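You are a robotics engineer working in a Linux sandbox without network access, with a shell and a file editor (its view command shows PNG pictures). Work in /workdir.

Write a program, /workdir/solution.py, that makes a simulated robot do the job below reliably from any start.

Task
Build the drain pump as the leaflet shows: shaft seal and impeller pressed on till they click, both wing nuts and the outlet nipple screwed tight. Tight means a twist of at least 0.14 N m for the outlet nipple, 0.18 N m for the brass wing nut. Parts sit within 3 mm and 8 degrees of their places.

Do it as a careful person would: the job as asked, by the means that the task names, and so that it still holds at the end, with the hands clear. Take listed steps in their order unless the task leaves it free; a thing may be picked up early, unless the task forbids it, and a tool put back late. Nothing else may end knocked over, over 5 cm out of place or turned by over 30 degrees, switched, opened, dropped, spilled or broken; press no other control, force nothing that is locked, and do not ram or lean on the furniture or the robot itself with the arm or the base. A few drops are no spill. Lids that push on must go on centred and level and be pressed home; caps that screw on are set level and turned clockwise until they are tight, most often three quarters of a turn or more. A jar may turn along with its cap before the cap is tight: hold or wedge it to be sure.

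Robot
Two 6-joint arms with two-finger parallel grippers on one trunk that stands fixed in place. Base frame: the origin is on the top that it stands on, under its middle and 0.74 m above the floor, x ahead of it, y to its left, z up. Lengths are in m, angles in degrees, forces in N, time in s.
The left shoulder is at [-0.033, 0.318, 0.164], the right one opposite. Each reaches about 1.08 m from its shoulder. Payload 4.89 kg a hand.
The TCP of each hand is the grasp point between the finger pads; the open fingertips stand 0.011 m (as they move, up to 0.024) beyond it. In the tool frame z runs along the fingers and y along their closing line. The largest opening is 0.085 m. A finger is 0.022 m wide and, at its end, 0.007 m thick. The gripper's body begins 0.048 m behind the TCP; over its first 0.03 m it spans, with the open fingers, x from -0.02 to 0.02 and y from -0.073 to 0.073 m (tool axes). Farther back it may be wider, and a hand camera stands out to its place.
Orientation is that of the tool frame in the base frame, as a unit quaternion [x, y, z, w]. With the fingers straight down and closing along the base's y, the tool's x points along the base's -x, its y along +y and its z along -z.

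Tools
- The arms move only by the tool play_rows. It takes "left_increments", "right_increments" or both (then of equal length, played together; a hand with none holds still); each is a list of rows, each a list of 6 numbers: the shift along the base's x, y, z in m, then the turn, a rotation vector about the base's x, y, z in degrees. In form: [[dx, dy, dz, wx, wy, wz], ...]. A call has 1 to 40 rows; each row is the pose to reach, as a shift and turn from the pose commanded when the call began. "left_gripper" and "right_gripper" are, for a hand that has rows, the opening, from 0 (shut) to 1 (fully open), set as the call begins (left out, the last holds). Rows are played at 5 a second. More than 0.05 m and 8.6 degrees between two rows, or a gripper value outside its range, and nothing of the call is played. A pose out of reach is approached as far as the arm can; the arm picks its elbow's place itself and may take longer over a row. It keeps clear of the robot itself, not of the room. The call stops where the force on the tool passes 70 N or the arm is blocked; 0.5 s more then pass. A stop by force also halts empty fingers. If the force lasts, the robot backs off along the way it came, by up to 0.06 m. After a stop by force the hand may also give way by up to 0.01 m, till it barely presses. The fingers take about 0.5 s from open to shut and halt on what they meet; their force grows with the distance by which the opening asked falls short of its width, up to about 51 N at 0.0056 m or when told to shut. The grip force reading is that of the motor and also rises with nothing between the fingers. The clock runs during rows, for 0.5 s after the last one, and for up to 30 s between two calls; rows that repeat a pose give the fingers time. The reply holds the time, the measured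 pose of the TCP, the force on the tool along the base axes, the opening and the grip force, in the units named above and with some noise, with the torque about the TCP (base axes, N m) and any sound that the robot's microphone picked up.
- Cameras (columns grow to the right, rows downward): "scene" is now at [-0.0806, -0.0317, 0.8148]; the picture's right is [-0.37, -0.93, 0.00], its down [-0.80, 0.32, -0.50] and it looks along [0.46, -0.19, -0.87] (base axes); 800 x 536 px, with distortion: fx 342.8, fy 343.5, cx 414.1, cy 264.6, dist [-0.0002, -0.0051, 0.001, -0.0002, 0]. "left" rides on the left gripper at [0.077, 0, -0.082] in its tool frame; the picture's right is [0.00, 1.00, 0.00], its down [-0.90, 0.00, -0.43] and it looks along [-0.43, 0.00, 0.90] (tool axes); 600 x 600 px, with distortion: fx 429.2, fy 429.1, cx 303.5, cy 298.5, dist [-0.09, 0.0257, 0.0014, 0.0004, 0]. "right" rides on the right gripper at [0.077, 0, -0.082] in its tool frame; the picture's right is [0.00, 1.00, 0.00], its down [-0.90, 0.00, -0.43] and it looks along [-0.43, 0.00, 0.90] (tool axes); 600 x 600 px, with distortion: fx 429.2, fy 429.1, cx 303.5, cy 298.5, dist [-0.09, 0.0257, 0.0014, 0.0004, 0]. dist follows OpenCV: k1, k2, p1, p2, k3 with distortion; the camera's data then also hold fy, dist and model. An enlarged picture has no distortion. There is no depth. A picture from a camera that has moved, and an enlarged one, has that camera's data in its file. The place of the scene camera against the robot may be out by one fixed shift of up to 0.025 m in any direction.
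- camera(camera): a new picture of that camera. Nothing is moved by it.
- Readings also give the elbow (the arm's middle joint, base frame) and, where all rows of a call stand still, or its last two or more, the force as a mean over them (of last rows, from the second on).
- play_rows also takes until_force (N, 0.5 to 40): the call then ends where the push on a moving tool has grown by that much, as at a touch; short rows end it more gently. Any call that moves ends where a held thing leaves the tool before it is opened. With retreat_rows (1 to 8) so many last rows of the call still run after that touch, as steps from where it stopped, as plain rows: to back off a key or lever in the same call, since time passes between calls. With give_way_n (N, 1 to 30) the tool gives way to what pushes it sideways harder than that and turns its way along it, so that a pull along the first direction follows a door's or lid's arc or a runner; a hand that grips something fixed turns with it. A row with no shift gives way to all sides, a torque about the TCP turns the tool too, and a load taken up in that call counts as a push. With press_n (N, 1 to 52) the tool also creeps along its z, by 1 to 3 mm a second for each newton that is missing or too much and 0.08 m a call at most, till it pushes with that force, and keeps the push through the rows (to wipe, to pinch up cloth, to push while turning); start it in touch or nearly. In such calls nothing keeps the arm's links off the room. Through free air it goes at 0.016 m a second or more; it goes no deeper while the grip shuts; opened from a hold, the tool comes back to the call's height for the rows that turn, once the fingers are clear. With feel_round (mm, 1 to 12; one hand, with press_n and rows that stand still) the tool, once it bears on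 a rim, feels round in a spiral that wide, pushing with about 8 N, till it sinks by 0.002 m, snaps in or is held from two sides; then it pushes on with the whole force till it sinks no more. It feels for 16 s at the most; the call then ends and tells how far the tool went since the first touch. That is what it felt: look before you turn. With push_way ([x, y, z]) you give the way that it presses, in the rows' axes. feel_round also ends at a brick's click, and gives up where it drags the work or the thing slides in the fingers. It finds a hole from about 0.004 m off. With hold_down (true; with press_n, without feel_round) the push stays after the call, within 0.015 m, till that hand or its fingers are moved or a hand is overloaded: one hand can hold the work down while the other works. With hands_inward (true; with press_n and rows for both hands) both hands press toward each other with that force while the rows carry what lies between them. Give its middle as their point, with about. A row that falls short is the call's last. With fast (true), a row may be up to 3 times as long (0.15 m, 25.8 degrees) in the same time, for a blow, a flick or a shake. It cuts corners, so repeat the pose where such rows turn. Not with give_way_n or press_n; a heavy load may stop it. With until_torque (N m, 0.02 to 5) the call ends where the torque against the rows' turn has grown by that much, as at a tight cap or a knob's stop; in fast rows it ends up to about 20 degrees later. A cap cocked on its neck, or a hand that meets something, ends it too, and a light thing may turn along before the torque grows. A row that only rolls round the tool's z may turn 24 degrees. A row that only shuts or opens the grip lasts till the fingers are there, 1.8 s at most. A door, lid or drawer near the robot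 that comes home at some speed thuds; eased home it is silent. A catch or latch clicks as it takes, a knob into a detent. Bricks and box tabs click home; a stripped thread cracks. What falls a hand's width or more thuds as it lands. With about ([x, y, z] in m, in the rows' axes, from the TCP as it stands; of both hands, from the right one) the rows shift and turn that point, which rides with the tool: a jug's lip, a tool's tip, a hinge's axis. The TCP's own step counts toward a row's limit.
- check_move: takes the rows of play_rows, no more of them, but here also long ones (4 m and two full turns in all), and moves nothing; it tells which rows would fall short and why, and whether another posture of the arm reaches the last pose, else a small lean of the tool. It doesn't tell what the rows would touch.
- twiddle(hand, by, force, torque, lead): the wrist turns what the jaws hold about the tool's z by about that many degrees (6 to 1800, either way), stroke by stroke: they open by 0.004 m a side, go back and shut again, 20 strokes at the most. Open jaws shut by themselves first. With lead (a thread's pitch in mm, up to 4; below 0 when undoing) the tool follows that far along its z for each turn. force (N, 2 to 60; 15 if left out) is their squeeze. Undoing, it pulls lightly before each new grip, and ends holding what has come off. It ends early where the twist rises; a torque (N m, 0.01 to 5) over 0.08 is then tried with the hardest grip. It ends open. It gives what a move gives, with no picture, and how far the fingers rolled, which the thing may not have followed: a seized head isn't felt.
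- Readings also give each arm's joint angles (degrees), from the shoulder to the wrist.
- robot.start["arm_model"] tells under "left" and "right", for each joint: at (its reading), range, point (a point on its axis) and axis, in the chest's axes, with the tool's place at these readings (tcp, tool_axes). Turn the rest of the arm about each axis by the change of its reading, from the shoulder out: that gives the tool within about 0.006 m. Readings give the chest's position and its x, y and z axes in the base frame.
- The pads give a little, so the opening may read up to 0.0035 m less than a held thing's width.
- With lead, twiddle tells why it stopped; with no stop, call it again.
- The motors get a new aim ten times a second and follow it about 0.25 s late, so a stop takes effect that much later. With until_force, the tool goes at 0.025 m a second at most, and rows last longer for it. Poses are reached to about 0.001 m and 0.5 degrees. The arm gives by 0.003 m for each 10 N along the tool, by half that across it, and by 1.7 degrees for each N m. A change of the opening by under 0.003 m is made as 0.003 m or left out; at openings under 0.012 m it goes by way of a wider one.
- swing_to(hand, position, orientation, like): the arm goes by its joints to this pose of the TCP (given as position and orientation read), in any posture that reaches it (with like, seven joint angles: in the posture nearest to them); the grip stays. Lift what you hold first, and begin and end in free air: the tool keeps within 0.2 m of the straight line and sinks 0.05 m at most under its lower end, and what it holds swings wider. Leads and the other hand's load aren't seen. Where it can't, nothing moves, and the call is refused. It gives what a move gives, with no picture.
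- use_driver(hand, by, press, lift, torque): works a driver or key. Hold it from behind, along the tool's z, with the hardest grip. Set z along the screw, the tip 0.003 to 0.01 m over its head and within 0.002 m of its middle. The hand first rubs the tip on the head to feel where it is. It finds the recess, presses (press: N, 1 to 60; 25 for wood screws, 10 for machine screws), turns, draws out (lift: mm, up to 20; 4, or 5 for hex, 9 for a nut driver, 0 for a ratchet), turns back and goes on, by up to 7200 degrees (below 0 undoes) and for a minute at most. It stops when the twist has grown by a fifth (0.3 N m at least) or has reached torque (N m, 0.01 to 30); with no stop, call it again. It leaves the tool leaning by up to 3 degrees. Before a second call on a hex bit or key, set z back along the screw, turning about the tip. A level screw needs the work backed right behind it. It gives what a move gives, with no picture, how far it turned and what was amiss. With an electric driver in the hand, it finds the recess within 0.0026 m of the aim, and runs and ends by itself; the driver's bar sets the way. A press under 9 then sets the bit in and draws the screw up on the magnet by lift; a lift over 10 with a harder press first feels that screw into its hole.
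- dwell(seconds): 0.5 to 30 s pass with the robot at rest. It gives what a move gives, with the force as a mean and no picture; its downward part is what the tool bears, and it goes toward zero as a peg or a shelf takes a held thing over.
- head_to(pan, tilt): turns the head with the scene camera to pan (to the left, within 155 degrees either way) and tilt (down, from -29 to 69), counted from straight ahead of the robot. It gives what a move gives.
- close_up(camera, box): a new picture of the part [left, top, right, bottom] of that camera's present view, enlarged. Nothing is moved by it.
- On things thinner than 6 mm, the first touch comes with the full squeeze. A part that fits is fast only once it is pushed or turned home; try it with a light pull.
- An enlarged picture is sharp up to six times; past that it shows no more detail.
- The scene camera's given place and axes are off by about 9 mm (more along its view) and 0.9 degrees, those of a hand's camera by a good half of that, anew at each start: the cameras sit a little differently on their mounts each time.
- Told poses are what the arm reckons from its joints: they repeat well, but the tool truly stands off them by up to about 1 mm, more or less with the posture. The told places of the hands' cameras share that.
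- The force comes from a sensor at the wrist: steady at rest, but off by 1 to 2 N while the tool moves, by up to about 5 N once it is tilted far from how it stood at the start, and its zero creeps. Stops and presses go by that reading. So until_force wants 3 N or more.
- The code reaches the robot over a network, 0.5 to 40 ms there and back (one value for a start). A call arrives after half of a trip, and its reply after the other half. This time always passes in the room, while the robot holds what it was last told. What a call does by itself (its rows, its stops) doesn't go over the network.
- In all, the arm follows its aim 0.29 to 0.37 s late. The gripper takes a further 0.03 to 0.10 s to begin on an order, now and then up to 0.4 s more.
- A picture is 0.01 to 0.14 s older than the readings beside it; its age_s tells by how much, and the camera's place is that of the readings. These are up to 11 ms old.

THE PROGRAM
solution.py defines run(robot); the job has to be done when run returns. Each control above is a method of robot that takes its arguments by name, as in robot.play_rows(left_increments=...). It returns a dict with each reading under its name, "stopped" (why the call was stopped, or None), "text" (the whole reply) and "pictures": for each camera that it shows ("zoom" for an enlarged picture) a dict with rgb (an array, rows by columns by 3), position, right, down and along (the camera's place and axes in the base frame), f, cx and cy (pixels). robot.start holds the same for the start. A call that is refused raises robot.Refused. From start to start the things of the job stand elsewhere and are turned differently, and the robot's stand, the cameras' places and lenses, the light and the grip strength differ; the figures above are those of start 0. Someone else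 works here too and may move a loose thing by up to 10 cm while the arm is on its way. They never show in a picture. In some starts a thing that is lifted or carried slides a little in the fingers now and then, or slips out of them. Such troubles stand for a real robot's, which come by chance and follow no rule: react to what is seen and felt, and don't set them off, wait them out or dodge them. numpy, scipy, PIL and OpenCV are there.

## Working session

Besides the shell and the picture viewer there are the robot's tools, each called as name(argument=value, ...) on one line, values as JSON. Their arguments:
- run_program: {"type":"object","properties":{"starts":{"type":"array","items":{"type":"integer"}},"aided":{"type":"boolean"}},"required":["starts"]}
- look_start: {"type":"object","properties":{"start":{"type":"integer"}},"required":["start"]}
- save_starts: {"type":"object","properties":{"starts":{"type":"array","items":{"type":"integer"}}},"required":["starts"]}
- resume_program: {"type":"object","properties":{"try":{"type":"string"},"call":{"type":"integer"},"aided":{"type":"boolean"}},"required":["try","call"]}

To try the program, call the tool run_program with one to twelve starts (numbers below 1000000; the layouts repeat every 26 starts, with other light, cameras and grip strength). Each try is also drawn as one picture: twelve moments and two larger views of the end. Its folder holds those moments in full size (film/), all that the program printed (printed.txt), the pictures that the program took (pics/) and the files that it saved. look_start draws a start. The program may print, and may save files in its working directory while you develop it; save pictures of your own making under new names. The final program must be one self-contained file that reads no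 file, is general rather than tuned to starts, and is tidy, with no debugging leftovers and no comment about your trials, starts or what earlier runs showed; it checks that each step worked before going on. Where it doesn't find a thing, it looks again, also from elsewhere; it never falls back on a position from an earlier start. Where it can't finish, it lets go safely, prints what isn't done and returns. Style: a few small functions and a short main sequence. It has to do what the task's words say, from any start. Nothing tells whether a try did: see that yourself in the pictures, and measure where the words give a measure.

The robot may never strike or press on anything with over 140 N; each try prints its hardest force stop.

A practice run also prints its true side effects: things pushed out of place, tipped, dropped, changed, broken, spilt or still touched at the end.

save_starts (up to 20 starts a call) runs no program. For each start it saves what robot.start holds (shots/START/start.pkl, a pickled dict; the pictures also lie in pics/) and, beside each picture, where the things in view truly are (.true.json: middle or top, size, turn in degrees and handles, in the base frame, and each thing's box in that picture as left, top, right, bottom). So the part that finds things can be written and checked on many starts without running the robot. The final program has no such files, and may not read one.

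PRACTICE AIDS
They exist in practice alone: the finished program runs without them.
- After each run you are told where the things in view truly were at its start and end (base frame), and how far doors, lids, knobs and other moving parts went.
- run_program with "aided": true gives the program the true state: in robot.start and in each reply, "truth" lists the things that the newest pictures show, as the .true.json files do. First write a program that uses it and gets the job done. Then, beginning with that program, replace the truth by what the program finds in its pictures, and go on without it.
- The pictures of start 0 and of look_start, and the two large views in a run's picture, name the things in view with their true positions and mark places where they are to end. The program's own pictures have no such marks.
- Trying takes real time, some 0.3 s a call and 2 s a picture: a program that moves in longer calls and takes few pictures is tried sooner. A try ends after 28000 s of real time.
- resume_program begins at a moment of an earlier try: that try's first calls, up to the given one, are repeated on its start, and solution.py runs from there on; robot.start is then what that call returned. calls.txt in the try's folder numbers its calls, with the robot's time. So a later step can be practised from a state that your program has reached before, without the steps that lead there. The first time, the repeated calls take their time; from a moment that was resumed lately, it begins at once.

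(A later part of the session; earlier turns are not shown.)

```bash
cd /workdir && cat src/e_arm.py src/f_plan.py
```

```text
# ---------------------------------------------------------------- driving an arm

class Arm:
    def __init__(self, robot, hand):
        self.robot, self.hand, self.reply = robot, hand, robot.start
        self.mount, self.calibrated, self.clicks = np.zeros(6), False, 0
        self.held, self.hold, self.asked = None, None, OPEN
        self.first_turn, self.missed = self.joints[0], []

    def reading(self, name):
        return np.array(self.reply[f'{self.hand}_{name}'])

    @property
    def pose(self):
        return frame(self.reading('position'), Rotation.from_quat(self.reading('orientation')).as_rotvec(degrees=True))

    @property
    def joints(self):
        return np.delete(self.reading('joint angles'), 2)

    @property
    def width(self):
        return float(self.reading('width'))

    @property
    def holding(self):
        """Whether the held thing still keeps the fingers apart."""
        return self.held is not None and self.width > self.asked + 0.8 * MM

    @property
    def load(self):
        return NOTHING if self.held is None else self.held.at(self.hold).balls

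    @property
    def balls(self):
        return body(self.hand, self.joints, self.width, self.load)[0]

    def play(self, rows, width=None, **options):
        """Plays rows; tells why they were stopped, if they were."""
        options[f'{self.hand}_increments'], carried = np.asarray(rows, float).tolist(), self.holding
        if width is not None:
            self.asked = float(np.clip(width, 0, OPEN))
            options[f'{self.hand}_gripper'] = self.asked / OPEN
        self.reply = self.robot.play_rows(**options)
        self.clicks += bool(re.search('heard:.*(snap|click)', self.reply['text']))
        if carried:
            self.held.pose = self.pose @ self.hold
        return self.reply['stopped']

    def grip(self, width):
        self.play(np.zeros((3, 6)), width)

    def shift(self, row, step=0.02, **options):
        """Goes straight by a shift and turn, in rows of the given length."""
        count = min(int(max(norm(row[:3]) / step, norm(row[3:]) / 7)) + 1, 39)
        return self.play(np.minimum(np.arange(1, count + 2) / count, 1)[:, None] * row, **options)

    def lift(self, height, step=0.02, **options):
        return self.shift(np.array([0, 0, height, 0, 0, 0]), step, **options)

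    def line(self, goal, step=0.02, **options):
        return self.shift(difference(self.pose, goal), step, **options)

    def follow(self, path, width=None):
        """Goes through rows of joint angles that lie close together."""
        tools = links(self.hand, path)[-1]
        steps = np.array([difference(a, b) for a, b in zip(tools, tools[1:])])
        stride = 0.022 if self.held else 0.038
        effort = np.r_[0, np.cumsum(np.max([norm(steps[:, :3], axis=1) / stride, norm(steps[:, 3:], axis=1) / 7,
                                            abs(np.diff(path, axis=0))[:, :3].max(1) / 5], 0))]
        marks = np.linspace(0, effort[-1], int(effort[-1]) + 2)[1:]
        rows = links(self.hand, np.transpose([np.interp([*marks, marks[-1]], effort, angles) for angles in path.T]))[-1]
        for chunk in np.array_split(rows, len(rows) // 24 + 1):
            if self.play(difference(self.pose, chunk), width) or not alike(self.pose, chunk[-1], 0.01, 5):
                reached = norm(difference(self.pose, rows) / (0.038, 0.038, 0.038, 7, 7, 7), axis=1).argmin()
                self.missed.append(rows[-1])
                self.line(rows[reached])
                self.play(difference(self.pose, rows[reached::-1][:4]))
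                raise Trouble(f'the {self.hand} arm was held up on its way')

    def expect(self, goal):
        """Checks that the tool got to a pose, and notes it if not."""
        if not alike(self.pose, goal, 0.004, 3):
            self.missed.append(goal)
            raise Trouble(f'the {self.hand} hand did not get where it should')

    def zoom(self, point=None, radius=None):
        """A picture from the hand's camera, enlarged to a radius round a point if one is given."""
        box = np.array([0, 0, 600, 600])
        if point is not None:
            offset = carry(inv(self.pose), point) - CAMERA
            depth = offset @ SIGHT
            pixel = 300 + 429 * np.array([offset[1], offset @ np.cross(SIGHT, (0, 1, 0))]) / depth
            half = np.clip(429 * radius / depth, 55, 300)
            middle = np.clip(pixel, half, 600 - half)
            box = np.r_[middle - half, middle + half]
        return self.robot.close_up(camera=self.hand, box=[int(b) for b in box])['pictures']['zoom']

# ---------------------------------------------------------------- keeping clear of everything

TRANSIT, SHOULDER_MARGIN, ROOMY, TIGHT = 0.2, 0.028, 0.03, 0.015
CHANCE = np.random.default_rng(0)
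HEAD_DOUBT, HAND_DOUBT, CLOSE_DOUBT = 0.05, 0.012, 0.002
GROUND = np.array(list(itertools.product(np.arange(-0.4, 0.9, 0.03), np.arange(-0.9, 0.9, 0.03), [0])))


class Bench:
    """The two arms, the margin that they keep to the robot's own parts, and what is known of the things on the table."""

    def __init__(self, robot):
        self.robot, self.builder, self.helper = robot, Arm(robot, 'right'), Arm(robot, 'left')
        self.things, self.pump, self.screws, self.ground, self.hint = [], None, {}, None, None
        self.loose = {name: kind.count for name, kind in KINDS.items()}
        self.glances, self.margin, self.mistaken, self.dropped = np.zeros(len(GROUND)), ROOMY, [], set()

    def other(self, arm):
        return self.helper if arm is self.builder else self.builder

    def named(self, name):
        return [thing for thing in self.things if thing.name == name]

    def in_front(self, points):
        """Which points lie on the stretch of table that the leaflet faces, where the work is laid out."""
        across, ahead = carry(inv(self.named('leaflet')[0].pose), points).T[:2]
        return (abs(across - 0.05) < 0.58) & (abs(ahead + 0.24) < 0.36) & ((abs(across) > 0.2) | (ahead < -0.05))

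    def look(self, arm, point=None, radius=None):
        balls = np.vstack([MAST, arm.balls[:FIRST_WRIST], self.other(arm).balls])
        return View(arm.zoom(point, radius), arm.mount, balls, arm.pose, arm.width)

    def look_at(self, arm, thing, margin):
        view = self.look(arm, thing.middle, thing.shape.radius + margin)
        view.screens = [other for other in self.things if other is not thing]
        return view

    def supposing(self, thing, *moved):
        """The bench as it would be with a thing taken away, or moved."""
        future = copy.copy(self)
        future.things = [other for other in self.things if other is not thing] + list(moved)
        future.loose = {**self.loose, thing.name: len(future.named(thing.name))}
        return future


def thing_gaps(thing, balls):
    """The gap between each ball and a thing, whose solids count as reaching down to the table."""
    x, y, half_x, half_y, r, _, top = thing.shape.solids.T
    u, v, w = np.moveaxis(carry(inv(thing.pose), balls[..., :3]), -1, 0)[..., None]
    flat = np.hypot(np.maximum(abs(u - x) - half_x, 0), np.maximum(abs(v - y) - half_y, 0)) - r - thing.doubt
    return np.hypot(np.maximum(flat, 0), np.maximum(w - top + 2 * MM, 0)).min(-1) - balls[..., 3]


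def ball_gaps(balls, others):
    """The gap between each ball and the nearest of the others."""
    gaps = cdist(balls.reshape(-1, 4)[:, :3], others[:, :3]) - others[:, 3]
    return gaps.min(1).reshape(balls.shape[:-1]) - balls[..., 3]


def leeway(bench, balls, spare=()):
    """The room that each ball of an arm has beyond its margin to the mast, its own arm, the table and the things.

    The pads and the load may touch the things in spare."""
    index, heights = np.arange(balls.shape[1]), balls[..., 2] - balls[..., 3]
    gaps = ball_gaps(balls, MAST) - np.where(index < FIRST_CAMERA, bench.margin - 0.012, 0.008)
    outer, inner = balls[:, FIRST_WRIST:, None], balls[:, None, :FIRST_ELBOW]
    own = norm(outer[..., :3] - inner[..., :3], axis=3) - outer[..., 3] - inner[..., 3] - bench.margin
    gaps[:, FIRST_WRIST:] = np.minimum(gaps[:, FIRST_WRIST:], own.min(2))
    low = (index >= FIRST_SHOULDER) & ((index < FIRST_PAD) | (index < FIRST_LOAD) & (heights < -MM))
    gaps[low] = np.minimum(gaps, heights)[low]
    margins = np.select([index < FIRST_UPPER, index < FIRST_PAD, index < FIRST_LOAD], [SHOULDER_MARGIN, 0.005, MM], 0.005)
    for thing in bench.things:
        part = slice(FIRST_SHOULDER, FIRST_PAD if thing in spare else None)
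        gaps[:, part] = np.minimum(gaps[:, part], thing_gaps(thing, balls[:, part]) - margins[part])
    return gaps


def between(start, goal):
    return np.linspace(start, goal, int((abs(goal - start) / (1.5, 1.5, 1.5, 3, 3, 5)).max()) + 2)


def shortest(nodes, free):
    """The shortest way from the first row of joint angles to the second, over others, along free legs; or None."""
    costs, checked = cdist(*[nodes * (1, 1, 1, 0.5, 0.5, 0.5)] * 2, 'chebyshev') + 5, set()
    for _ in range(150):
        lengths, before = dijkstra(costs, indices=1, return_predecessors=True)
        if np.isinf(lengths[0]):
            break
        legs = [(0, before[0])]
        while legs[-1][1] != 1:
            legs.append((legs[-1][1], before[legs[-1][1]]))
        for i, j in sorted(set(legs) - checked):
            if not free(between(nodes[i], nodes[j])).all():
                costs[i, j] = costs[j, i] = np.inf
                break
            checked.add((i, j))
        else:
            return np.vstack([between(nodes[i], nodes[j]) for i, j in legs])
    return None


def clearance(bench, arm, joints, width):
    """For rows of joint angles: the leeway of each ball, also to the other arm, and the wrist's to the arm's foot."""
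    balls = body(arm.hand, joints, width, arm.load)
    gaps = np.minimum(leeway(bench, balls), ball_gaps(balls, bench.other(arm).balls) - ROOMY)
    side, _, link, _, wrist, _ = links(arm.hand, joints)
    ahead = HANDED[arm.hand] * dot(wrist + WRIST * link - SHOULDER[arm.hand], np.cross(side, UP))
    return np.c_[gaps, ahead - 0.125]


def route(bench, arm, start, goal, width):
    """Rows of joint angles from a start to a goal, at transit height or above (with a load, little above), all clear."""
    def room(joints, ceiling):
        heights = links(arm.hand, joints)[-1][:, 2, 3]
        return np.c_[clearance(bench, arm, joints, width), heights - TRANSIT + 0.01, ceiling - heights]

    ends = links(arm.hand, [start, goal])[-1]
    raised = joints_for(arm.hand, [rise(up) @ end for end in ends for up in (0.07, 0.15, 0.23)])
    places = (0.27, 0.3), (0.3, 0.42), (0.38, 0.25), (0.45, 0.42), (0.55, 0.3), (0.65, 0.42), (0.28, 0.21), (0.5, 0.21)
    upright_ones = [posture(turn, roll, *place) for turn in (start[0], goal[0]) for roll in (start[5], goal[5])
                    for place in places]
    tiers = [(0, 0.02, 0.29), (12, 0.015, 0.29), (0, 0.02, 9), (12, 0.015, 9), (12, 0.005, 9), (30, 0, 9)]
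    for count, spare, ceiling in tiers[0 if arm.held else 2:]:
        at_ends = room([start, goal], ceiling).min(0)
        least = np.minimum(at_ends - 4 * MM, spare).clip(np.minimum(at_ends, 0)) - MM
        scattered = np.repeat([start, goal], count, 0) + CHANCE.normal(0, (12, 15, 15, 20, 15, 25), (2 * count, 6))
        nodes = np.vstack([start, goal, raised, upright_ones, np.clip(scattered, *LIMITS.T)])
        path = shortest(nodes[(room(nodes, ceiling) > least).all(1)], lambda joints: room(joints, ceiling) > least)
        if path is not None:
            return path
    arm.missed.append(ends[1])
    raise Trouble(f'the {arm.hand} arm has no free way')


def kept_low(bench, arm, path):
    """A loaded arm's path, let down along the fingers as far as there is room, also over things not yet found."""
    tools, depths, free = links(arm.hand, path)[-1], np.zeros(len(path)), np.ones(len(path), bool)
    unfound = [KINDS[name].shape.height for name, count in bench.loose.items() if len(bench.named(name)) < count]
    lowest = np.min(tools[:, 2, :3] @ arm.load[:, :3].T, 1) + tools[:, 2, 3]
    least = np.minimum(clearance(bench, arm, path, arm.width) - 4 * MM, 0.01)
    for level in np.arange(0.018 + max([0.007, *unfound]), lowest.max(), 0.012)[::-1]:
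        deeper = np.maximum(lowest - level, 0) / -tools[:, 2, 2]
        joints = joints_for(arm.hand, tools @ [rise(depth) for depth in deeper])
        free &= (clearance(bench, arm, joints, arm.width) > least).all(1)
        depths[free] = deeper[free]
    index = np.arange(len(path))
    depths = (depths + 0.014 * np.maximum(abs(index - index[:, None]) - 1, 0)).min(1)
    joints = joints_for(arm.hand, tools @ [rise(depth) for depth in depths])
    return np.where(np.isnan(joints), path, joints)


def backed(pose, height=TRANSIT):
    """A tool pose drawn back along the fingers till it is at least so high."""
    return pose @ rise(max(height - pose[2, 3], 0) / pose[2, 2])


def go_straight(arm, goal, width=None):
    if (width or not alike(arm.pose, goal, 2 * MM, 1)) and arm.line(goal, 0.025, width=width):
        raise Trouble(f'the {arm.hand} hand met something')


def travel(bench, arm, goal, width=None):
    """Takes the tool to a pose: back along the fingers, across, and in along the fingers."""
    step = difference(arm.pose, goal)
    if norm(step[:2]) < 0.02 and norm(step[3:]) < 20 and not abs(joints_for(arm.hand, goal)[0, 5] - arm.joints[5]) > 30:
        go_straight(arm, goal, width)
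        return arm.expect(goal)
    start, end = joints_for(arm.hand, [backed(arm.pose), backed(goal)])
    if not arm.held or np.isnan(start).any():
        go_straight(arm, backed(arm.pose))
        start = arm.joints
    path = route(bench, arm, start, end, width or arm.width)
    path = kept_low(bench, arm, path) if arm.held else path
    first, last = links(arm.hand, path[[0, -1]])[-1]
    if arm.held:
        go_straight(arm, first)
    way_in = joints_for(arm.hand, [displaced(last, part * difference(last, goal)) for part in np.linspace(0, 1, 21)])
    arm.follow(np.vstack([path, way_in]), width)
    arm.expect(goal)


def turn_range(bench, arm):
    """How far an arm may turn on its foot. Its shoulder, which sweeps low, keeps off the tall things;
    the builder's stands still till the motor is located, and the helper stays over the table."""
    now = arm.joints[0]
    if arm is bench.builder and bench.loose['motor'] > sum(thing.doubt < HEAD_DOUBT for thing in bench.named('motor')):
        return now - 2, now + 2
    low, high = LIMITS[0] if arm is bench.builder else (min(arm.first_turn, -30), 130)
    turns = now + np.arange(-330, 331, 2)
    shoulders = body(arm.hand, np.outer(turns, np.eye(6)[0]))[:, FIRST_SHOULDER:FIRST_UPPER]
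    for thing in bench.named('motor') + bench.named('leaflet'):
        gaps = thing_gaps(thing, shoulders).min(1)
        blocked = turns[gaps < min(SHOULDER_MARGIN, gaps[len(turns) // 2])]
        low, high = max([low, *blocked[blocked < now] + 2]), min([high, *blocked[blocked > now] - 2])
    return low, high


def waiting_places(bench, arm):
    """Joint angles at which an arm may wait, with their costs: as it stands, or drawn in and turned aside."""
    now, (low, high), others = arm.joints[0], turn_range(bench, arm), bench.other(arm).balls
    turns = np.unique(np.clip(np.r_[now, -150:151:15], low, high))
    joints = np.array([posture(turn, 0, 0.33, 0.42) for turn in turns])
    balls = body(arm.hand, joints, arm.width, arm.load)
    clear = leeway(bench, balls)[:, FIRST_UPPER + 2:].min(1) > 0
    clear &= ball_gaps(balls, others).min(1) > ROOMY
    outward = np.maximum(min(arm.first_turn, -75) - turns, 0)
    cut_off = [ball_gaps(body(arm.hand, np.linspace(arm.joints, place, 12)), others).min() < TIGHT for place in joints]
    missed = sum(alike(pose, links(arm.hand, joints)[-1], 0.05, 20) for pose in arm.missed)
    costs = 0.3 + abs(turns - now) / 300 + outward / 40 + 0.8 * np.array(cut_off) + 3 * missed
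    return [(0.0, arm.joints), *zip(costs[clear], joints[clear])]


class Plan(NamedTuple):
    cost: float
    arm: Arm
    poses: np.ndarray
    wait: np.ndarray


def choose(bench, arm, options, costs=0, width=OPEN, load=NOTHING, spare=()):
    """The cheapest option (a row of tool poses) that an arm can take, with the other arm's waiting place; or None."""
    options, other = np.array(options), bench.other(arm)
    joints = joints_for(arm.hand, options).reshape(len(options), -1, 6)
    costs = costs + (abs(joints[:, 0] - arm.joints) / (200, 200, 200, 400, 400, 400)).max(1) + 0 * joints.sum((1, 2))
    costs += 5 * sum(alike(pose, options[:, -1], 0.1, 20) for pose in arm.missed)
    low, high = turn_range(bench, arm)
    costs[((joints[..., 0] < low) | (joints[..., 0] > high)).any(1)] = np.nan
    order, places = np.argsort(costs)[:np.isfinite(costs).sum()], None
    for batch in (order[k:k + 36] for k in range(0, len(order), 36)):
        balls = body(arm.hand, joints[batch].reshape(-1, 6), width, load)
        room = leeway(bench, balls, spare).reshape(len(batch), -1).min(1)
        if room.max() < 0:
            continue
        batch, balls, room = batch[room >= 0], balls.reshape(len(batch), -1, 4)[room >= 0], room[room >= 0]
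        places, plans = places or waiting_places(bench, other), []
        for cost, wait in places:
            there = body(other.hand, wait, other.width, other.load)[0]
            inner, outer = (ball_gaps(balls, part).min(1) - bench.margin for part in np.split(there, [FIRST_UPPER + 4]))
            tight = np.interp(np.minimum(room, inner), (0, 0.015, 0.06), (1.2, 0.3, 0)) + 8 * np.maximum(0.15 - outer, 0)
            totals = np.where(np.minimum(inner, outer) > 0, costs[batch] + cost + tight, np.inf)
            index = batch[totals.argmin()]
            in_the_way = ball_gaps(body(arm.hand, np.linspace(arm.joints, joints[index, 0], 10)), there).min() < TIGHT
            plans.append(Plan(totals.min() + 0.8 * in_the_way, arm, options[index], wait))
        best = min(plans, key=lambda plan: plan.cost)
        if np.isfinite(best.cost):
            return best
    return None


def make_way(bench, plan):
    """Sends the other arm to the plan's waiting place."""
    other = bench.other(plan.arm)
    if abs(plan.wait - other.joints).max() > 1:
        travel(bench, other, links(other.hand, plan.wait)[-1][0])


def wake(arm):
    """Lifts a hand over everything, and unfolds an arm that stands bent over backward."""
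    if arm.lift(0.39 - arm.pose[2, 3]):
        raise Trouble(f'the {arm.hand} hand could not rise')
    if not abs(joints_for(arm.hand, arm.pose)[0] - arm.joints).max() < 5:
        joints = posture(arm.joints[0], arm.joints[5], 0.25, 0.42)
        pose = links(arm.hand, joints)[-1][0]
        arm.reply = arm.robot.swing_to(hand=arm.hand, position=pose[:3, 3].tolist(), like=np.insert(joints, 2, 0).tolist(),
                                       orientation=Rotation.from_matrix(pose[:3, :3]).as_quat().tolist())
```

```bash
cd /workdir && cat src/g_find.py src/h_hand.py
```

```text
# ---------------------------------------------------------------- finding the things

def enter(bench, found):
    """Notes a thing that was seen, unless it is known better already."""
    known = [thing for thing in bench.named(found.name) if thing is not bench.pump or found.kind is thing.kind]
    near = min(known, key=lambda thing: apart(thing.pose, found.pose), default=None)
    if near and apart(near.pose, found.pose) < 0.025 + 1.5 * abs(near.doubt - found.doubt):
        better = (found.doubt, -found.score) < (near.doubt, -near.score)
    elif len(known) < bench.loose[found.name]:
        return bench.things.append(found)
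    else:
        near = min(known, key=lambda thing: thing.score, default=None)
        better = near and found.score > near.score and found.doubt <= near.doubt
    if better:
        near.pose, near.doubt, near.score = found.pose, found.doubt, found.score


def plausible(bench, view, thing):
    """Whether a sighting lies where the work is, inside no other thing, and is not one that has proved wrong."""
    spot = np.r_[thing.pose[:2, 3], 0.01 * (thing.name in bench.dropped), 0]
    motors = [Thing(motor.kind, motor.pose) for motor in bench.named('motor') if motor.doubt <= HAND_DOUBT]
    others = view.screens + (motors if thing.name in GRIPS and thing.name != 'motor' else [])
    inside = thing.name not in ('ring', 'ball') and any(thing_gaps(other, spot) <= 0 for other in others)
    wrong = any(other.name == thing.name and apart(other.pose, thing.pose) < 0.015 for other in bench.mistaken)
    return bench.in_front(spot[:3]) and not inside and not wrong


def notice(bench, view, doubt):
    """Notes all the things that a wide view shows."""
    eye = view.camera[:3, 3]
    shown = view.shows(GROUND) & (norm(GROUND - eye, axis=1) < 1.45 * eye[2]) & bench.in_front(GROUND)
    bench.glances += shown * (1 if doubt < HEAD_DOUBT else 0.2)
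    if shown.sum() < 10:
        return
    area = np.array([GROUND[shown].min(0) - 0.03, GROUND[shown].max(0) + 0.03])[:, :2]
    for kind in KINDS.values():
        if kind.name == 'motor' and bench.pump:
            kind = bench.pump.kind
        if not (kind.circles and bench.loose[kind.name]):
            continue
        for thing in sightings(view, kind, area):
            if plausible(bench, view, thing):
                view.screens.append(thing.at(thing.pose))
                thing.doubt = doubt if norm(thing.pose[:3, 3] - eye) < 1.4 * eye[2] else max(doubt, HEAD_DOUBT / 2)
                enter(bench, thing)


def head_view(bench, box):
    balls = np.vstack([MAST, bench.builder.balls, bench.helper.balls])
    return View(bench.robot.close_up(camera='scene', box=box)['pictures']['zoom'], np.zeros(6), balls)


def look_with_head(bench):
    """Turns the head till it sees the leaflet, and searches the table in front of that."""
    for tilt, pan in itertools.product((69, 55), (-20, 150, 60, -110)):
        bench.robot.head_to(pan=pan, tilt=tilt)
        leaflet = leaflet_in(head_view(bench, [0, 0, 800, 536]))
        if leaflet:
            break
    else:
        raise Trouble('found no leaflet')
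    leaflet.doubt = HEAD_DOUBT
    bench.hint = carry(leaflet.pose, np.array([0, -0.3, 0]))
    enter(bench, leaflet)
    for x, y in itertools.product((110, 360), (70, 276)):
        view = head_view(bench, [x, y, x + 330, y + 260])
        view.screens = [Thing(leaflet.kind, leaflet.pose)]
        notice(bench, view, HEAD_DOUBT)


def look_with_hand(bench, arm):
    """Searches what a hand's camera shows."""
    view = bench.look(arm)
    for known in bench.named('leaflet'):
        leaflet = known.doubt > HAND_DOUBT and len(view.outline(known)[0]) > 60 and leaflet_in(view, known)
        if leaflet:
            known.pose, known.doubt = leaflet.pose, HAND_DOUBT
        view.screens.append(Thing(known.kind, known.pose))
    notice(bench, view, HAND_DOUBT)


def viewpoint(bench, arm, thing, distance, avoid=()):
    """A plan to point a hand's camera at a thing, from another side than the poses in avoid."""
    yaws = [yaw for yaw in range(0, 360, 15)
            if all(norm(difference(pose, spin(yaw) @ DOWN)[3:]) > 65 for pose in avoid)]
    tilts, aim = (0, 15, -15, 30, -28), frame(-CAMERA - SIGHT * distance)
    options = [frame(thing.middle) @ spin(yaw) @ DOWN @ frame(turn=(0, -tilt, 0)) @ aim for yaw in yaws for tilt in tilts]
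    sight = np.pad(CAMERA + np.arange(0.05, distance - 0.06, 0.02)[:, None] * SIGHT, ((0, 0), (0, 1)))
    return yaws and choose(bench, arm, [[backed(pose), pose] for pose in options], np.tile(np.abs(tilts), len(yaws)) / 30,
                           arm.width if arm.held else OPEN, np.vstack([sight, arm.load]), [thing])


def go(bench, plan, pose, width=None):
    make_way(bench, plan)
    travel(bench, plan.arm, pose, None if plan.arm.held else width)


def look_from(bench, thing, distances):
    """Points the hand camera that gets there best at a thing's supposed place; gives its arm, or None."""
    for distance in distances:
        plans = list(filter(None, (viewpoint(bench, arm, thing, distance) for arm in (bench.builder, bench.helper))))
        if plans:
            plan = min(plans, key=lambda plan: plan.cost + (plan.arm is bench.helper))
            with contextlib.suppress(Trouble):
                go(bench, plan, plan.poses[-1], OPEN)
            return plan.arm
    return None


def visit(bench, thing):
    arm = look_from(bench, thing, (0.42, 0.33, 0.5))
    if arm:
        look_with_hand(bench, arm)


def survey(bench, names, looks=30):
    """Looks about, first near the bench's hint, till the parts named are found and have been seen from a hand."""
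    for _ in range(looks):
        vague = sorted((t for t in bench.things if t.doubt > HAND_DOUBT), key=lambda t: t.name not in ('motor', 'leaflet'))
        if vague and bench.named('motor'):
            visit(bench, vague[0])
            if vague[0].doubt > HAND_DOUBT and vague[0].name == 'leaflet':
                vague[0].doubt = HAND_DOUBT
            elif vague[0].doubt > HAND_DOUBT:
                bench.things.remove(vague[0])
        elif any(len(bench.named(name)) < bench.loose[name] for name in names):
            open_ground = bench.in_front(GROUND) & (cdist(GROUND[:, :2], FEET).min(1) > 0.09)
            spot = GROUND[np.where(open_ground, bench.glances + norm(GROUND - bench.hint, axis=1), np.inf).argmin()]
            visit(bench, Thing(KINDS['ball'], frame(spot)))
            bench.glances += 0.5 * (norm(GROUND - spot, axis=1) < 0.07)
        else:
            return


def lose(bench, thing):
    """Forgets where a thing was; the next search begins there."""
    if thing in bench.things:
        bench.things.remove(thing)
    bench.glances[:], bench.hint = 0, thing.pose[:3, 3] * (1, 1, 0)


# ---------------------------------------------------------------- measuring from close by

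FINE = (2, 1.5, 1, 0.7, 0.5, 0.4)
RAISED, LEANING = (0.02, 0.02, 0.02, 0, 0, 20), (0.02, 0.02, 0.02, 20, 20, 20)


def fitted(views, thing, reach, turns, freedom=STANDING, reaches=FINE):
    """A twin of a thing, fitted to the views within reach of its supposed place and scored by the share that matches."""
    view, trials = views[-1], [thing.at(thing.pose), thing.at(thing.pose)]
    slide(view, trials[0], reach, turns, blur=max(round(MM * view.f / norm(thing.middle - view.camera[:3, 3])), 1.5))
    for trial in trials:
        trial.score = fit(views, trial, reaches, freedom)
    return max(trials, key=lambda trial: trial.score)


def accept(thing, twin):
    if twin.score > 0.42:
        thing.pose, thing.doubt = twin.pose, CLOSE_DOUBT
    return twin.score > 0.42


def track(views, thing, reach, turns=(0,), freedom=STANDING):
    """Measures a thing that lies within reach of its supposed place; tells whether it is there."""
    return accept(thing, fitted(views, thing, reach, turns, freedom))


def locate(views, thing, reach, turns=(0,)):
    """Like track, for a loose thing: if it matches badly as standing, it may lie on another one, level or leaning."""
    view = views[-1]
    ray, count = view.camera[:3, 3] - thing.middle, len(view.outline(thing)[0]) + 1

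    def guess(height):
        return thing.at(frame(ray / ray[2] * (height - thing.pose[2, 3])) @ upright(thing.pose))

    trials = [fitted(views, guess(height), reach, turns) for height in {0, thing.kind.floor}]
    if max(trial.score for trial in trials) < 0.68 and thing.name != 'motor':
        for height, (freedom, handicap) in itertools.product((0, 7, 13, 19), ((RAISED, 0.08), (LEANING, 0.16))):
            trial = fitted(views, guess(height * MM), reach, turns, freedom, (5, 4, 3, 2, 2) + FINE)
            trial.score = trial.score * min(len(view.outline(trial)[0]) / count, 1) - handicap
            if -2 * MM < trial.pose[2, 3] < 0.03 and tinted(view, trial):
                trials.append(trial)
    return accept(thing, max(trials, key=lambda trial: trial.score))


def align(views, thing):
    """Finds the views' mount, and the place of the thing that they show; gives the share of edges that then match."""
    points, start, seen = thing.shape.edges[::8, :3], thing.pose, []
    for view in views:
        trial = thing.at(start)
        matches(view, trial, 0.03, (-4, 0, 4))
        seen.append(view.project(carry(trial.pose, points)))

    def misses(x):
        views[0].mount[:], thing.pose = x[:6] * (MM, MM, MM, 0.1, 0.1, 0.1), displaced(start, np.r_[x[6:8] * MM, 0, 0, 0, x[8]])
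        return np.r_[np.ravel([view.project(carry(thing.pose, points)) for view in views] - np.array(seen)) / 20, x[:6] / 6]

    misses(least_squares(misses, np.zeros(9)).x)
    return fit(views, thing, (4, 3, 2, 1.5, 1, 1, 0.7, 0.5, 0.5), STANDING, (0.01, 0.01, 0.01, 1, 1, 1))


def viewpoints(bench, arm, thing):
    """Plans, one at a time, to see a thing from four sides."""
    poses = []
    for distance in (0.26, 0.2, 0.26, 0.2):
        plan = viewpoint(bench, arm, thing, distance, poses) or viewpoint(bench, arm, thing, 0.32, poses)
        if plan:
            poses.append(plan.poses[-1])
            yield plan


def calibrate(bench, arm):
    """Finds how a hand's camera sits on its mount, by looking at one thing from several sides."""
    for thing in (thing for name in ('motor', 'housing', 'board', 'impeller', 'nipple') for thing in bench.named(name)):
        if len(list(viewpoints(bench, arm, thing))) < 3:
            continue
        views, trial = [], thing.at(thing.pose)
        for plan in viewpoints(bench, arm, thing):
            go(bench, plan, plan.poses[-1], OPEN)
            views.append(bench.look_at(arm, thing, 0.025))
        arm.calibrated = len(views) > 2 and align(views, trial) > 0.55
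        if arm.calibrated:
            thing.pose, thing.doubt = trial.pose, CLOSE_DOUBT
            return
        arm.mount[:] = 0
    raise Trouble(f'the {arm.hand} camera could not be set right')


def measure_hold(bench, arm):
    """Measures how the held thing sits in the fingers, where it may have slid or turned; tells whether it is seen."""
    thing, trials = arm.held, []
    views = [bench.look(arm, thing.middle, thing.shape.radius + 0.008)]
    swings = [(0, 0)] + [pair for angle in (7, -7, 14, -14, 21, -21) for pair in ((0, angle), (angle, 0))]
    pads = rise(fingertips(arm.width) - 6 * MM)
    for (tilt, turn), drop in itertools.product(swings, (0, 3, 7, 11)):
        trial = thing.at(rise(-drop * MM) @ arm.pose @ pads @ frame(turn=(0, tilt, 0)) @ inv(pads) @ arm.hold @ spin(turn))
        trial.score = fit(views, trial, (3,) * bool(trials) + FINE, (0.0015, 0.0007, 0.003, 2, 5, 4), axes=arm.pose[:3, :3])
        trials.append(trial)
        if trial.score > 0.72:
            break
    best = max(trials, key=lambda trial: trial.score)
    if best.score > 0.5 and lean(best.pose) < 1.5:
        best.pose = upright(best.pose)
        fit(views, best, FINE[-3:], (0.001, 0.001, 0.001, 0, 0, 2))
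    if best.score > 0.5:
        thing.pose, arm.hold = best.pose, inv(arm.pose) @ best.pose
    return best.score > 0.5


def check_hold(bench, arm, closely=False):
    """Makes sure that the held thing is still there; the limp ring is only felt, the others are measured too."""
    if not arm.holding:
        raise Trouble(f'the {arm.held.name} slipped from the fingers')
    if arm.held.name != 'ring' and not (measure_hold(bench, arm) and lean(DOWN @ arm.hold) < 8) and closely:
        raise Trouble(f'the {arm.held.name} sits askew in the fingers')


# ---------------------------------------------------------------- picking up and setting down

class Grip(NamedTuple):
    """In mm: the fingertips' height over the foot, the width between the pads, the opening on the way in,
    how much less than the width is asked, and how far the TCP is from the axis. turns: where the pads may lie."""
    tips: float
    width: float
    opening: float
    squeeze: float = 99
    aside: float = 0
    turns: tuple = tuple(range(0, 360, 15))


GRIPS = {'motor': Grip(66.5, 46.7, 68, turns=(0, 180)), 'seal': Grip(3.3, 20, 34, squeeze=3.5),
         'impeller': Grip(1, 41.6, 56, turns=tuple(range(30, 360, 60))), 'ring': Grip(1.5, 6.7, 14, aside=25.5),
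         'housing': Grip(36, 30.1, 46), 'nut': Grip(2, 14.4, 28, turns=(0, 180, 15, -15, 165, 195)),
         'ball': Grip(1, 16, 30), 'nipple': Grip(18, 17.8, 32)}
UPRIGHT, TILTS = (0,), (0, 12, -12, 24, -24, 35, -35, 45, -45)


def grasp(grip, turn=0, tilt=0):
    """The tool's pose on a part; tilted, it leans about the closing line with its lower corner kept at height."""
    return (spin(turn) @ frame((0, grip.aside * MM, (grip.tips + 6 * abs(np.sin(np.radians(tilt)))) * MM)) @ DOWN
            @ frame(turn=(0, tilt, 0)) @ frame((5 * MM * np.sign(tilt), 0, -fingertips(grip.width * MM))))


def grasp_plan(bench, arm, thing, tilts, roughly=False):
    """A plan to grasp a thing; roughly, the small things round it are left out till they are seen from close by."""
    grip, ways = GRIPS[thing.name], list(itertools.product(GRIPS[thing.name].turns, tilts))
    grasps = np.array([grasp(grip, turn, tilt) for turn, tilt in ways])
    costs = np.array([abs(tilt) / 20 + (thing.name in ('nut', 'ring') and turn % 180 > 0) for turn, tilt in ways])
    if thing.name == 'ring' and bench.named('board'):
        grasps = spin(heading(bench.named('board')[0].pose) - heading(thing.pose) + 90) @ grasps
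    if thing.name == 'housing' and bench.pump and arm is bench.builder:
        costs += np.nan_to_num(abs(joints_for(arm.hand, bench.pump.pose @ rise(0.08) @ grasps)[:, 5]) / 200, nan=9)
    foot = np.r_[thing.pose[:3, 3], 0]
    spare = [other for other in bench.things if other is thing or other.name == 'board' and thing_gaps(other, foot) < 0.012
             or roughly and other.doubt > CLOSE_DOUBT and other.name != 'leaflet']
    options = [[backed(pose), pose] for pose in thing.pose @ grasps]
    sight = np.pad(np.linspace(CAMERA, (0, 0, 0), 8), ((0, 0), (0, 1)))
    plans = (choose(bench, arm, options, costs, grip.opening * MM, load, spare) for load in (sight, NOTHING))
    return next(filter(None, plans), None)


def inspect(bench, arm, thing):
    """Measures a thing that a hand's camera is near; gives the view of it, or forgets it if it is not there."""
    view = bench.look_at(arm, thing, 0.025)
    if not locate([view], thing, 0.022, range(0, thing.kind.period or 1, 5)):
        bench.mistaken.append(thing.at(thing.pose))
        lose(bench, thing)
        raise Trouble(f'the {thing.name} was not where it had been seen')
    return view


def look_over(bench, plan, thing):
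    """Hovers over a thing and measures it and its neighbours; gives the view of it."""
    go(bench, plan, plan.poses[-1] @ rise(-0.09), GRIPS[thing.name].opening * MM)
    wide = bench.look(plan.arm)
    for other in bench.things:
        if other.doubt > CLOSE_DOUBT and other.name not in ('leaflet', thing.name) and apart(other.pose, thing.pose) < 0.15:
            track([wide], other, 0.015, (-5, 0, 5))
    return inspect(bench, plan.arm, thing)


def reach_round(arm, thing, goal):
    """Lowers the open fingers round a thing, feeling for anything in their way."""
    last = np.r_[3 * MM * goal[:3, 2], 0, 0, 0]
    if arm.line(goal @ rise(-3 * MM), 0.005, until_force=8) or arm.shift(last):
        raise Trouble(f'the fingers met something at the {thing.name}')
    arm.expect(goal)


def reach_deeper(arm):
    """Draws the finger inside the ring off the rail that it lies on, and goes down as far as there is room; gives how far."""
    arm.shift(np.r_[-5 * MM * arm.pose[:3, 1], 0, 0, 0])
    height = arm.pose[2, 3]
    arm.lift(-7 * MM, 0.0025, until_force=4)
    return height - arm.pose[2, 3]


def take(bench, plan, thing, tilts):
    """Picks a thing up after a look from above and one from just over it."""
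    arm, grip = plan.arm, GRIPS[thing.name]
    views = [look_over(bench, plan, thing)]
    plan = grasp_plan(bench, arm, thing, tilts)
    if not plan:
        raise Trouble(f'there is no room for the fingers round the {thing.name}')
    on_thing = inv(thing.pose) @ plan.poses[-1]
    over = (thing.shape.height + (9 - grip.tips) * MM) / -on_thing[2, 2]
    go(bench, plan, plan.poses[-1] @ rise(-over), grip.opening * MM)
    views.append(bench.look_at(arm, thing, 0.01))
    if not locate(views, thing, 0.004):
        raise Trouble(f'the {thing.name} was not under the hand')
    reach_round(arm, thing, thing.pose @ on_thing)
    if thing.name == 'ring':
        on_thing = rise(-reach_deeper(arm)) @ on_thing
    arm.grip((grip.width - grip.squeeze) * MM)
    if abs(arm.width - grip.width * MM) > 3.5 * MM:
        arm.grip(grip.opening * MM)
        raise Trouble(f'the fingers missed the {thing.name}')
    bench.things.remove(thing)
    bench.loose[thing.name] -= 1
    arm.held, arm.hold = thing, inv(on_thing)
    arm.line(arm.pose @ rise(-0.025), 0.01)
    check_hold(bench, arm)


def release(arm):
    """Opens the fingers and draws them back; gives the thing that they held."""
    thing, arm.held = arm.held, None
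    arm.grip(GRIPS[thing.name].opening * MM)
    arm.line(arm.pose @ rise(-0.05), 0.012)
    return thing


def lower(arm, height, force=5):
    """Lowers the held thing till it bears on something, to 3 mm under a height at most."""
    return arm.lift(height - 3 * MM - arm.held.pose[2, 3], 0.0025, until_force=force)


def free_spots(bench, thing):
    """Poses on the table where a thing has room, first those that are roomy, near and handy for the builder."""
    others = [other for other in bench.things if other is not thing]
    turns = (0, 45, -45, 90) if thing.name == 'motor' else (0,)
    spots = np.array([frame(place) @ spin(heading(thing.pose) + turn) for place in bench.ground for turn in turns])
    edges = np.vstack([np.zeros(3), thing.shape.edges[::6, :3]]) * (1, 1, 0)
    balls = np.pad(edges @ spots[:, :3, :3].transpose(0, 2, 1) + spots[:, None, :3, 3], ((0, 0), (0, 0), (0, 1)))
    room = np.min([ball_gaps(balls, np.c_[FEET, (0, 0, 0), (0.12, 0.11, 0.11)])]
                  + [thing_gaps(other, balls) - 0.03 * (other is bench.pump) for other in others], axis=(0, 2))
    reach = norm(spots[:, :2, 3] - SHOULDER['right'][:2], axis=1)
    costs = (60 * np.maximum(abs(reach - 0.46) - 0.17, 0) + 40 * np.maximum(0.06 - room, 0)
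             + 2 * norm(spots[:, :3, 3] - thing.pose[:3, 3], axis=1) + np.tile(np.abs(turns), len(bench.ground)) / 200)
    return spots[room > 0.008][np.argsort(costs[room > 0.008])]


def landings(bench, arm, thing, hold):
    """Plans to set a thing down on the free spots that an arm reaches, the best first."""
    turns = np.array([spin(turn) for turn in range(0, 360, 180 if thing.name == 'motor' else 30)]) @ inv(hold)
    for spot in free_spots(bench, thing):
        if np.isfinite(joints_for(arm.hand, spot @ turns)).any():
            plan = choose(bench.supposing(thing), arm, [[backed(pose), pose] for pose in rise(0.007) @ spot @ turns], 0,
                          GRIPS[thing.name].opening * MM, thing.at(hold).balls)
            if plan:
                yield plan


def suits(bench, thing):
    """Whether the builder can work on a thing where it stands: grasp a part upright, turn its hand over the motor."""
    if thing.name != 'motor':
        return grasp_plan(bench, bench.builder, thing, UPRIGHT, roughly=True) is not None
    pump = thing.at(thing.pose)
    pump.shape = FINISHED
    places = [thing.pose @ frame((x * MM, y * MM, 0.15)) for x, y in ((0, 0), (-STUD, 0), (STUD, 0), (0, OUTLET))]
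    poses = np.array([place @ spin(turn) @ DOWN for place in places for turn in range(0, 360, 30)])
    rolls = joints_for('right', poses)[:, 5]
    return (norm(thing.pose[:2, 3] - SHOULDER['right'][:2]) > 0.255 and np.isnan(rolls).sum() <= len(places)
            and choose(bench.supposing(thing, pump), bench.builder, [poses[np.isfinite(rolls)]], 0, 0.04, spare=[pump]) is not None)


def landing(bench, arm, thing, hold):
    """The best plan to set a thing down, and whether the builder can then work on it."""
    first = None
    for plan in itertools.islice(landings(bench, arm, thing, hold), 12):
        moved, first = thing.at(on_table(plan.poses[-1] @ hold)), first or plan
        if suits(bench.supposing(thing, moved), moved):
            return plan, True
    return first, False


def set_down(bench, arm):
    """Sets what a hand holds on a free spot of the table."""
    plan, _ = landing(bench, arm, arm.held, arm.hold)
    if not plan:
        raise Trouble(f'there is no free spot for the {arm.held.name}')
    spot = on_table(plan.poses[-1] @ arm.hold)
    go(bench, plan, rise(0.02) @ plan.poses[-1])
    check_hold(bench, arm)
    arm.line(rise(0.012) @ spot @ inv(arm.hold))
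    lower(arm, -4 * MM)
    thing = release(arm)
    thing.pose = on_table(thing.pose)
    bench.things.append(thing)
    bench.loose[thing.name] += 1


def mover(bench, thing, tilts):
    """A plan to grasp a thing for the hand that can then set it down best; or None."""
    choices = []
    for arm in (bench.builder, bench.helper):
        plan = grasp_plan(bench, arm, thing, tilts, roughly=True)
        end, good = landing(bench, arm, thing, inv(plan.poses[-1]) @ thing.pose) if plan else (None, False)
        if end:
            choices.append((not good, plan.cost + (arm is bench.helper), len(choices), plan))
    return min(choices)[-1] if choices else None


def relocate(bench, thing):
    """Carries a thing to where the builder can work on it, or else nearer to there."""
    tilts = TILTS[:3] if thing.name == 'motor' else TILTS
    for bench.margin in (ROOMY, TIGHT):
        plan = mover(bench, thing, tilts)
        if plan and plan.arm.calibrated:
            take(bench, plan, thing, tilts)
            return set_down(bench, plan.arm)
        if plan:
            bench.margin = ROOMY
            return calibrate(bench, plan.arm)
    arm = thing.doubt > CLOSE_DOUBT and look_from(bench, thing, (0.22, 0.3))
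    if not arm:
        lose(bench, thing)
        raise Trouble(f'neither hand can move the {thing.name}')
    inspect(bench, arm, thing)


def make_handy(bench, name):
    """Gives a thing of this name, standing where the builder can work on it."""
    for _ in range(6):
        bench.margin = ROOMY
        survey(bench, [name])
        things = sorted(bench.named(name), key=lambda thing: apart(thing.pose, bench.builder.pose))
        if not things:
            bench.mistaken.clear()
            raise Trouble(f'found no {name}')
        handy = next((thing for thing in things if suits(bench, thing)), None)
        if not handy:
            relocate(bench, things[0])
        elif bench.builder.calibrated:
            return handy
        else:
            calibrate(bench, bench.builder)
    raise Trouble(f'the {name} could not be brought within reach')


def fetch(bench, name):
    """Gets a part upright into the builder's hand."""
    part = make_handy(bench, name)
    take(bench, grasp_plan(bench, bench.builder, part, UPRIGHT, roughly=True), part, UPRIGHT)
```

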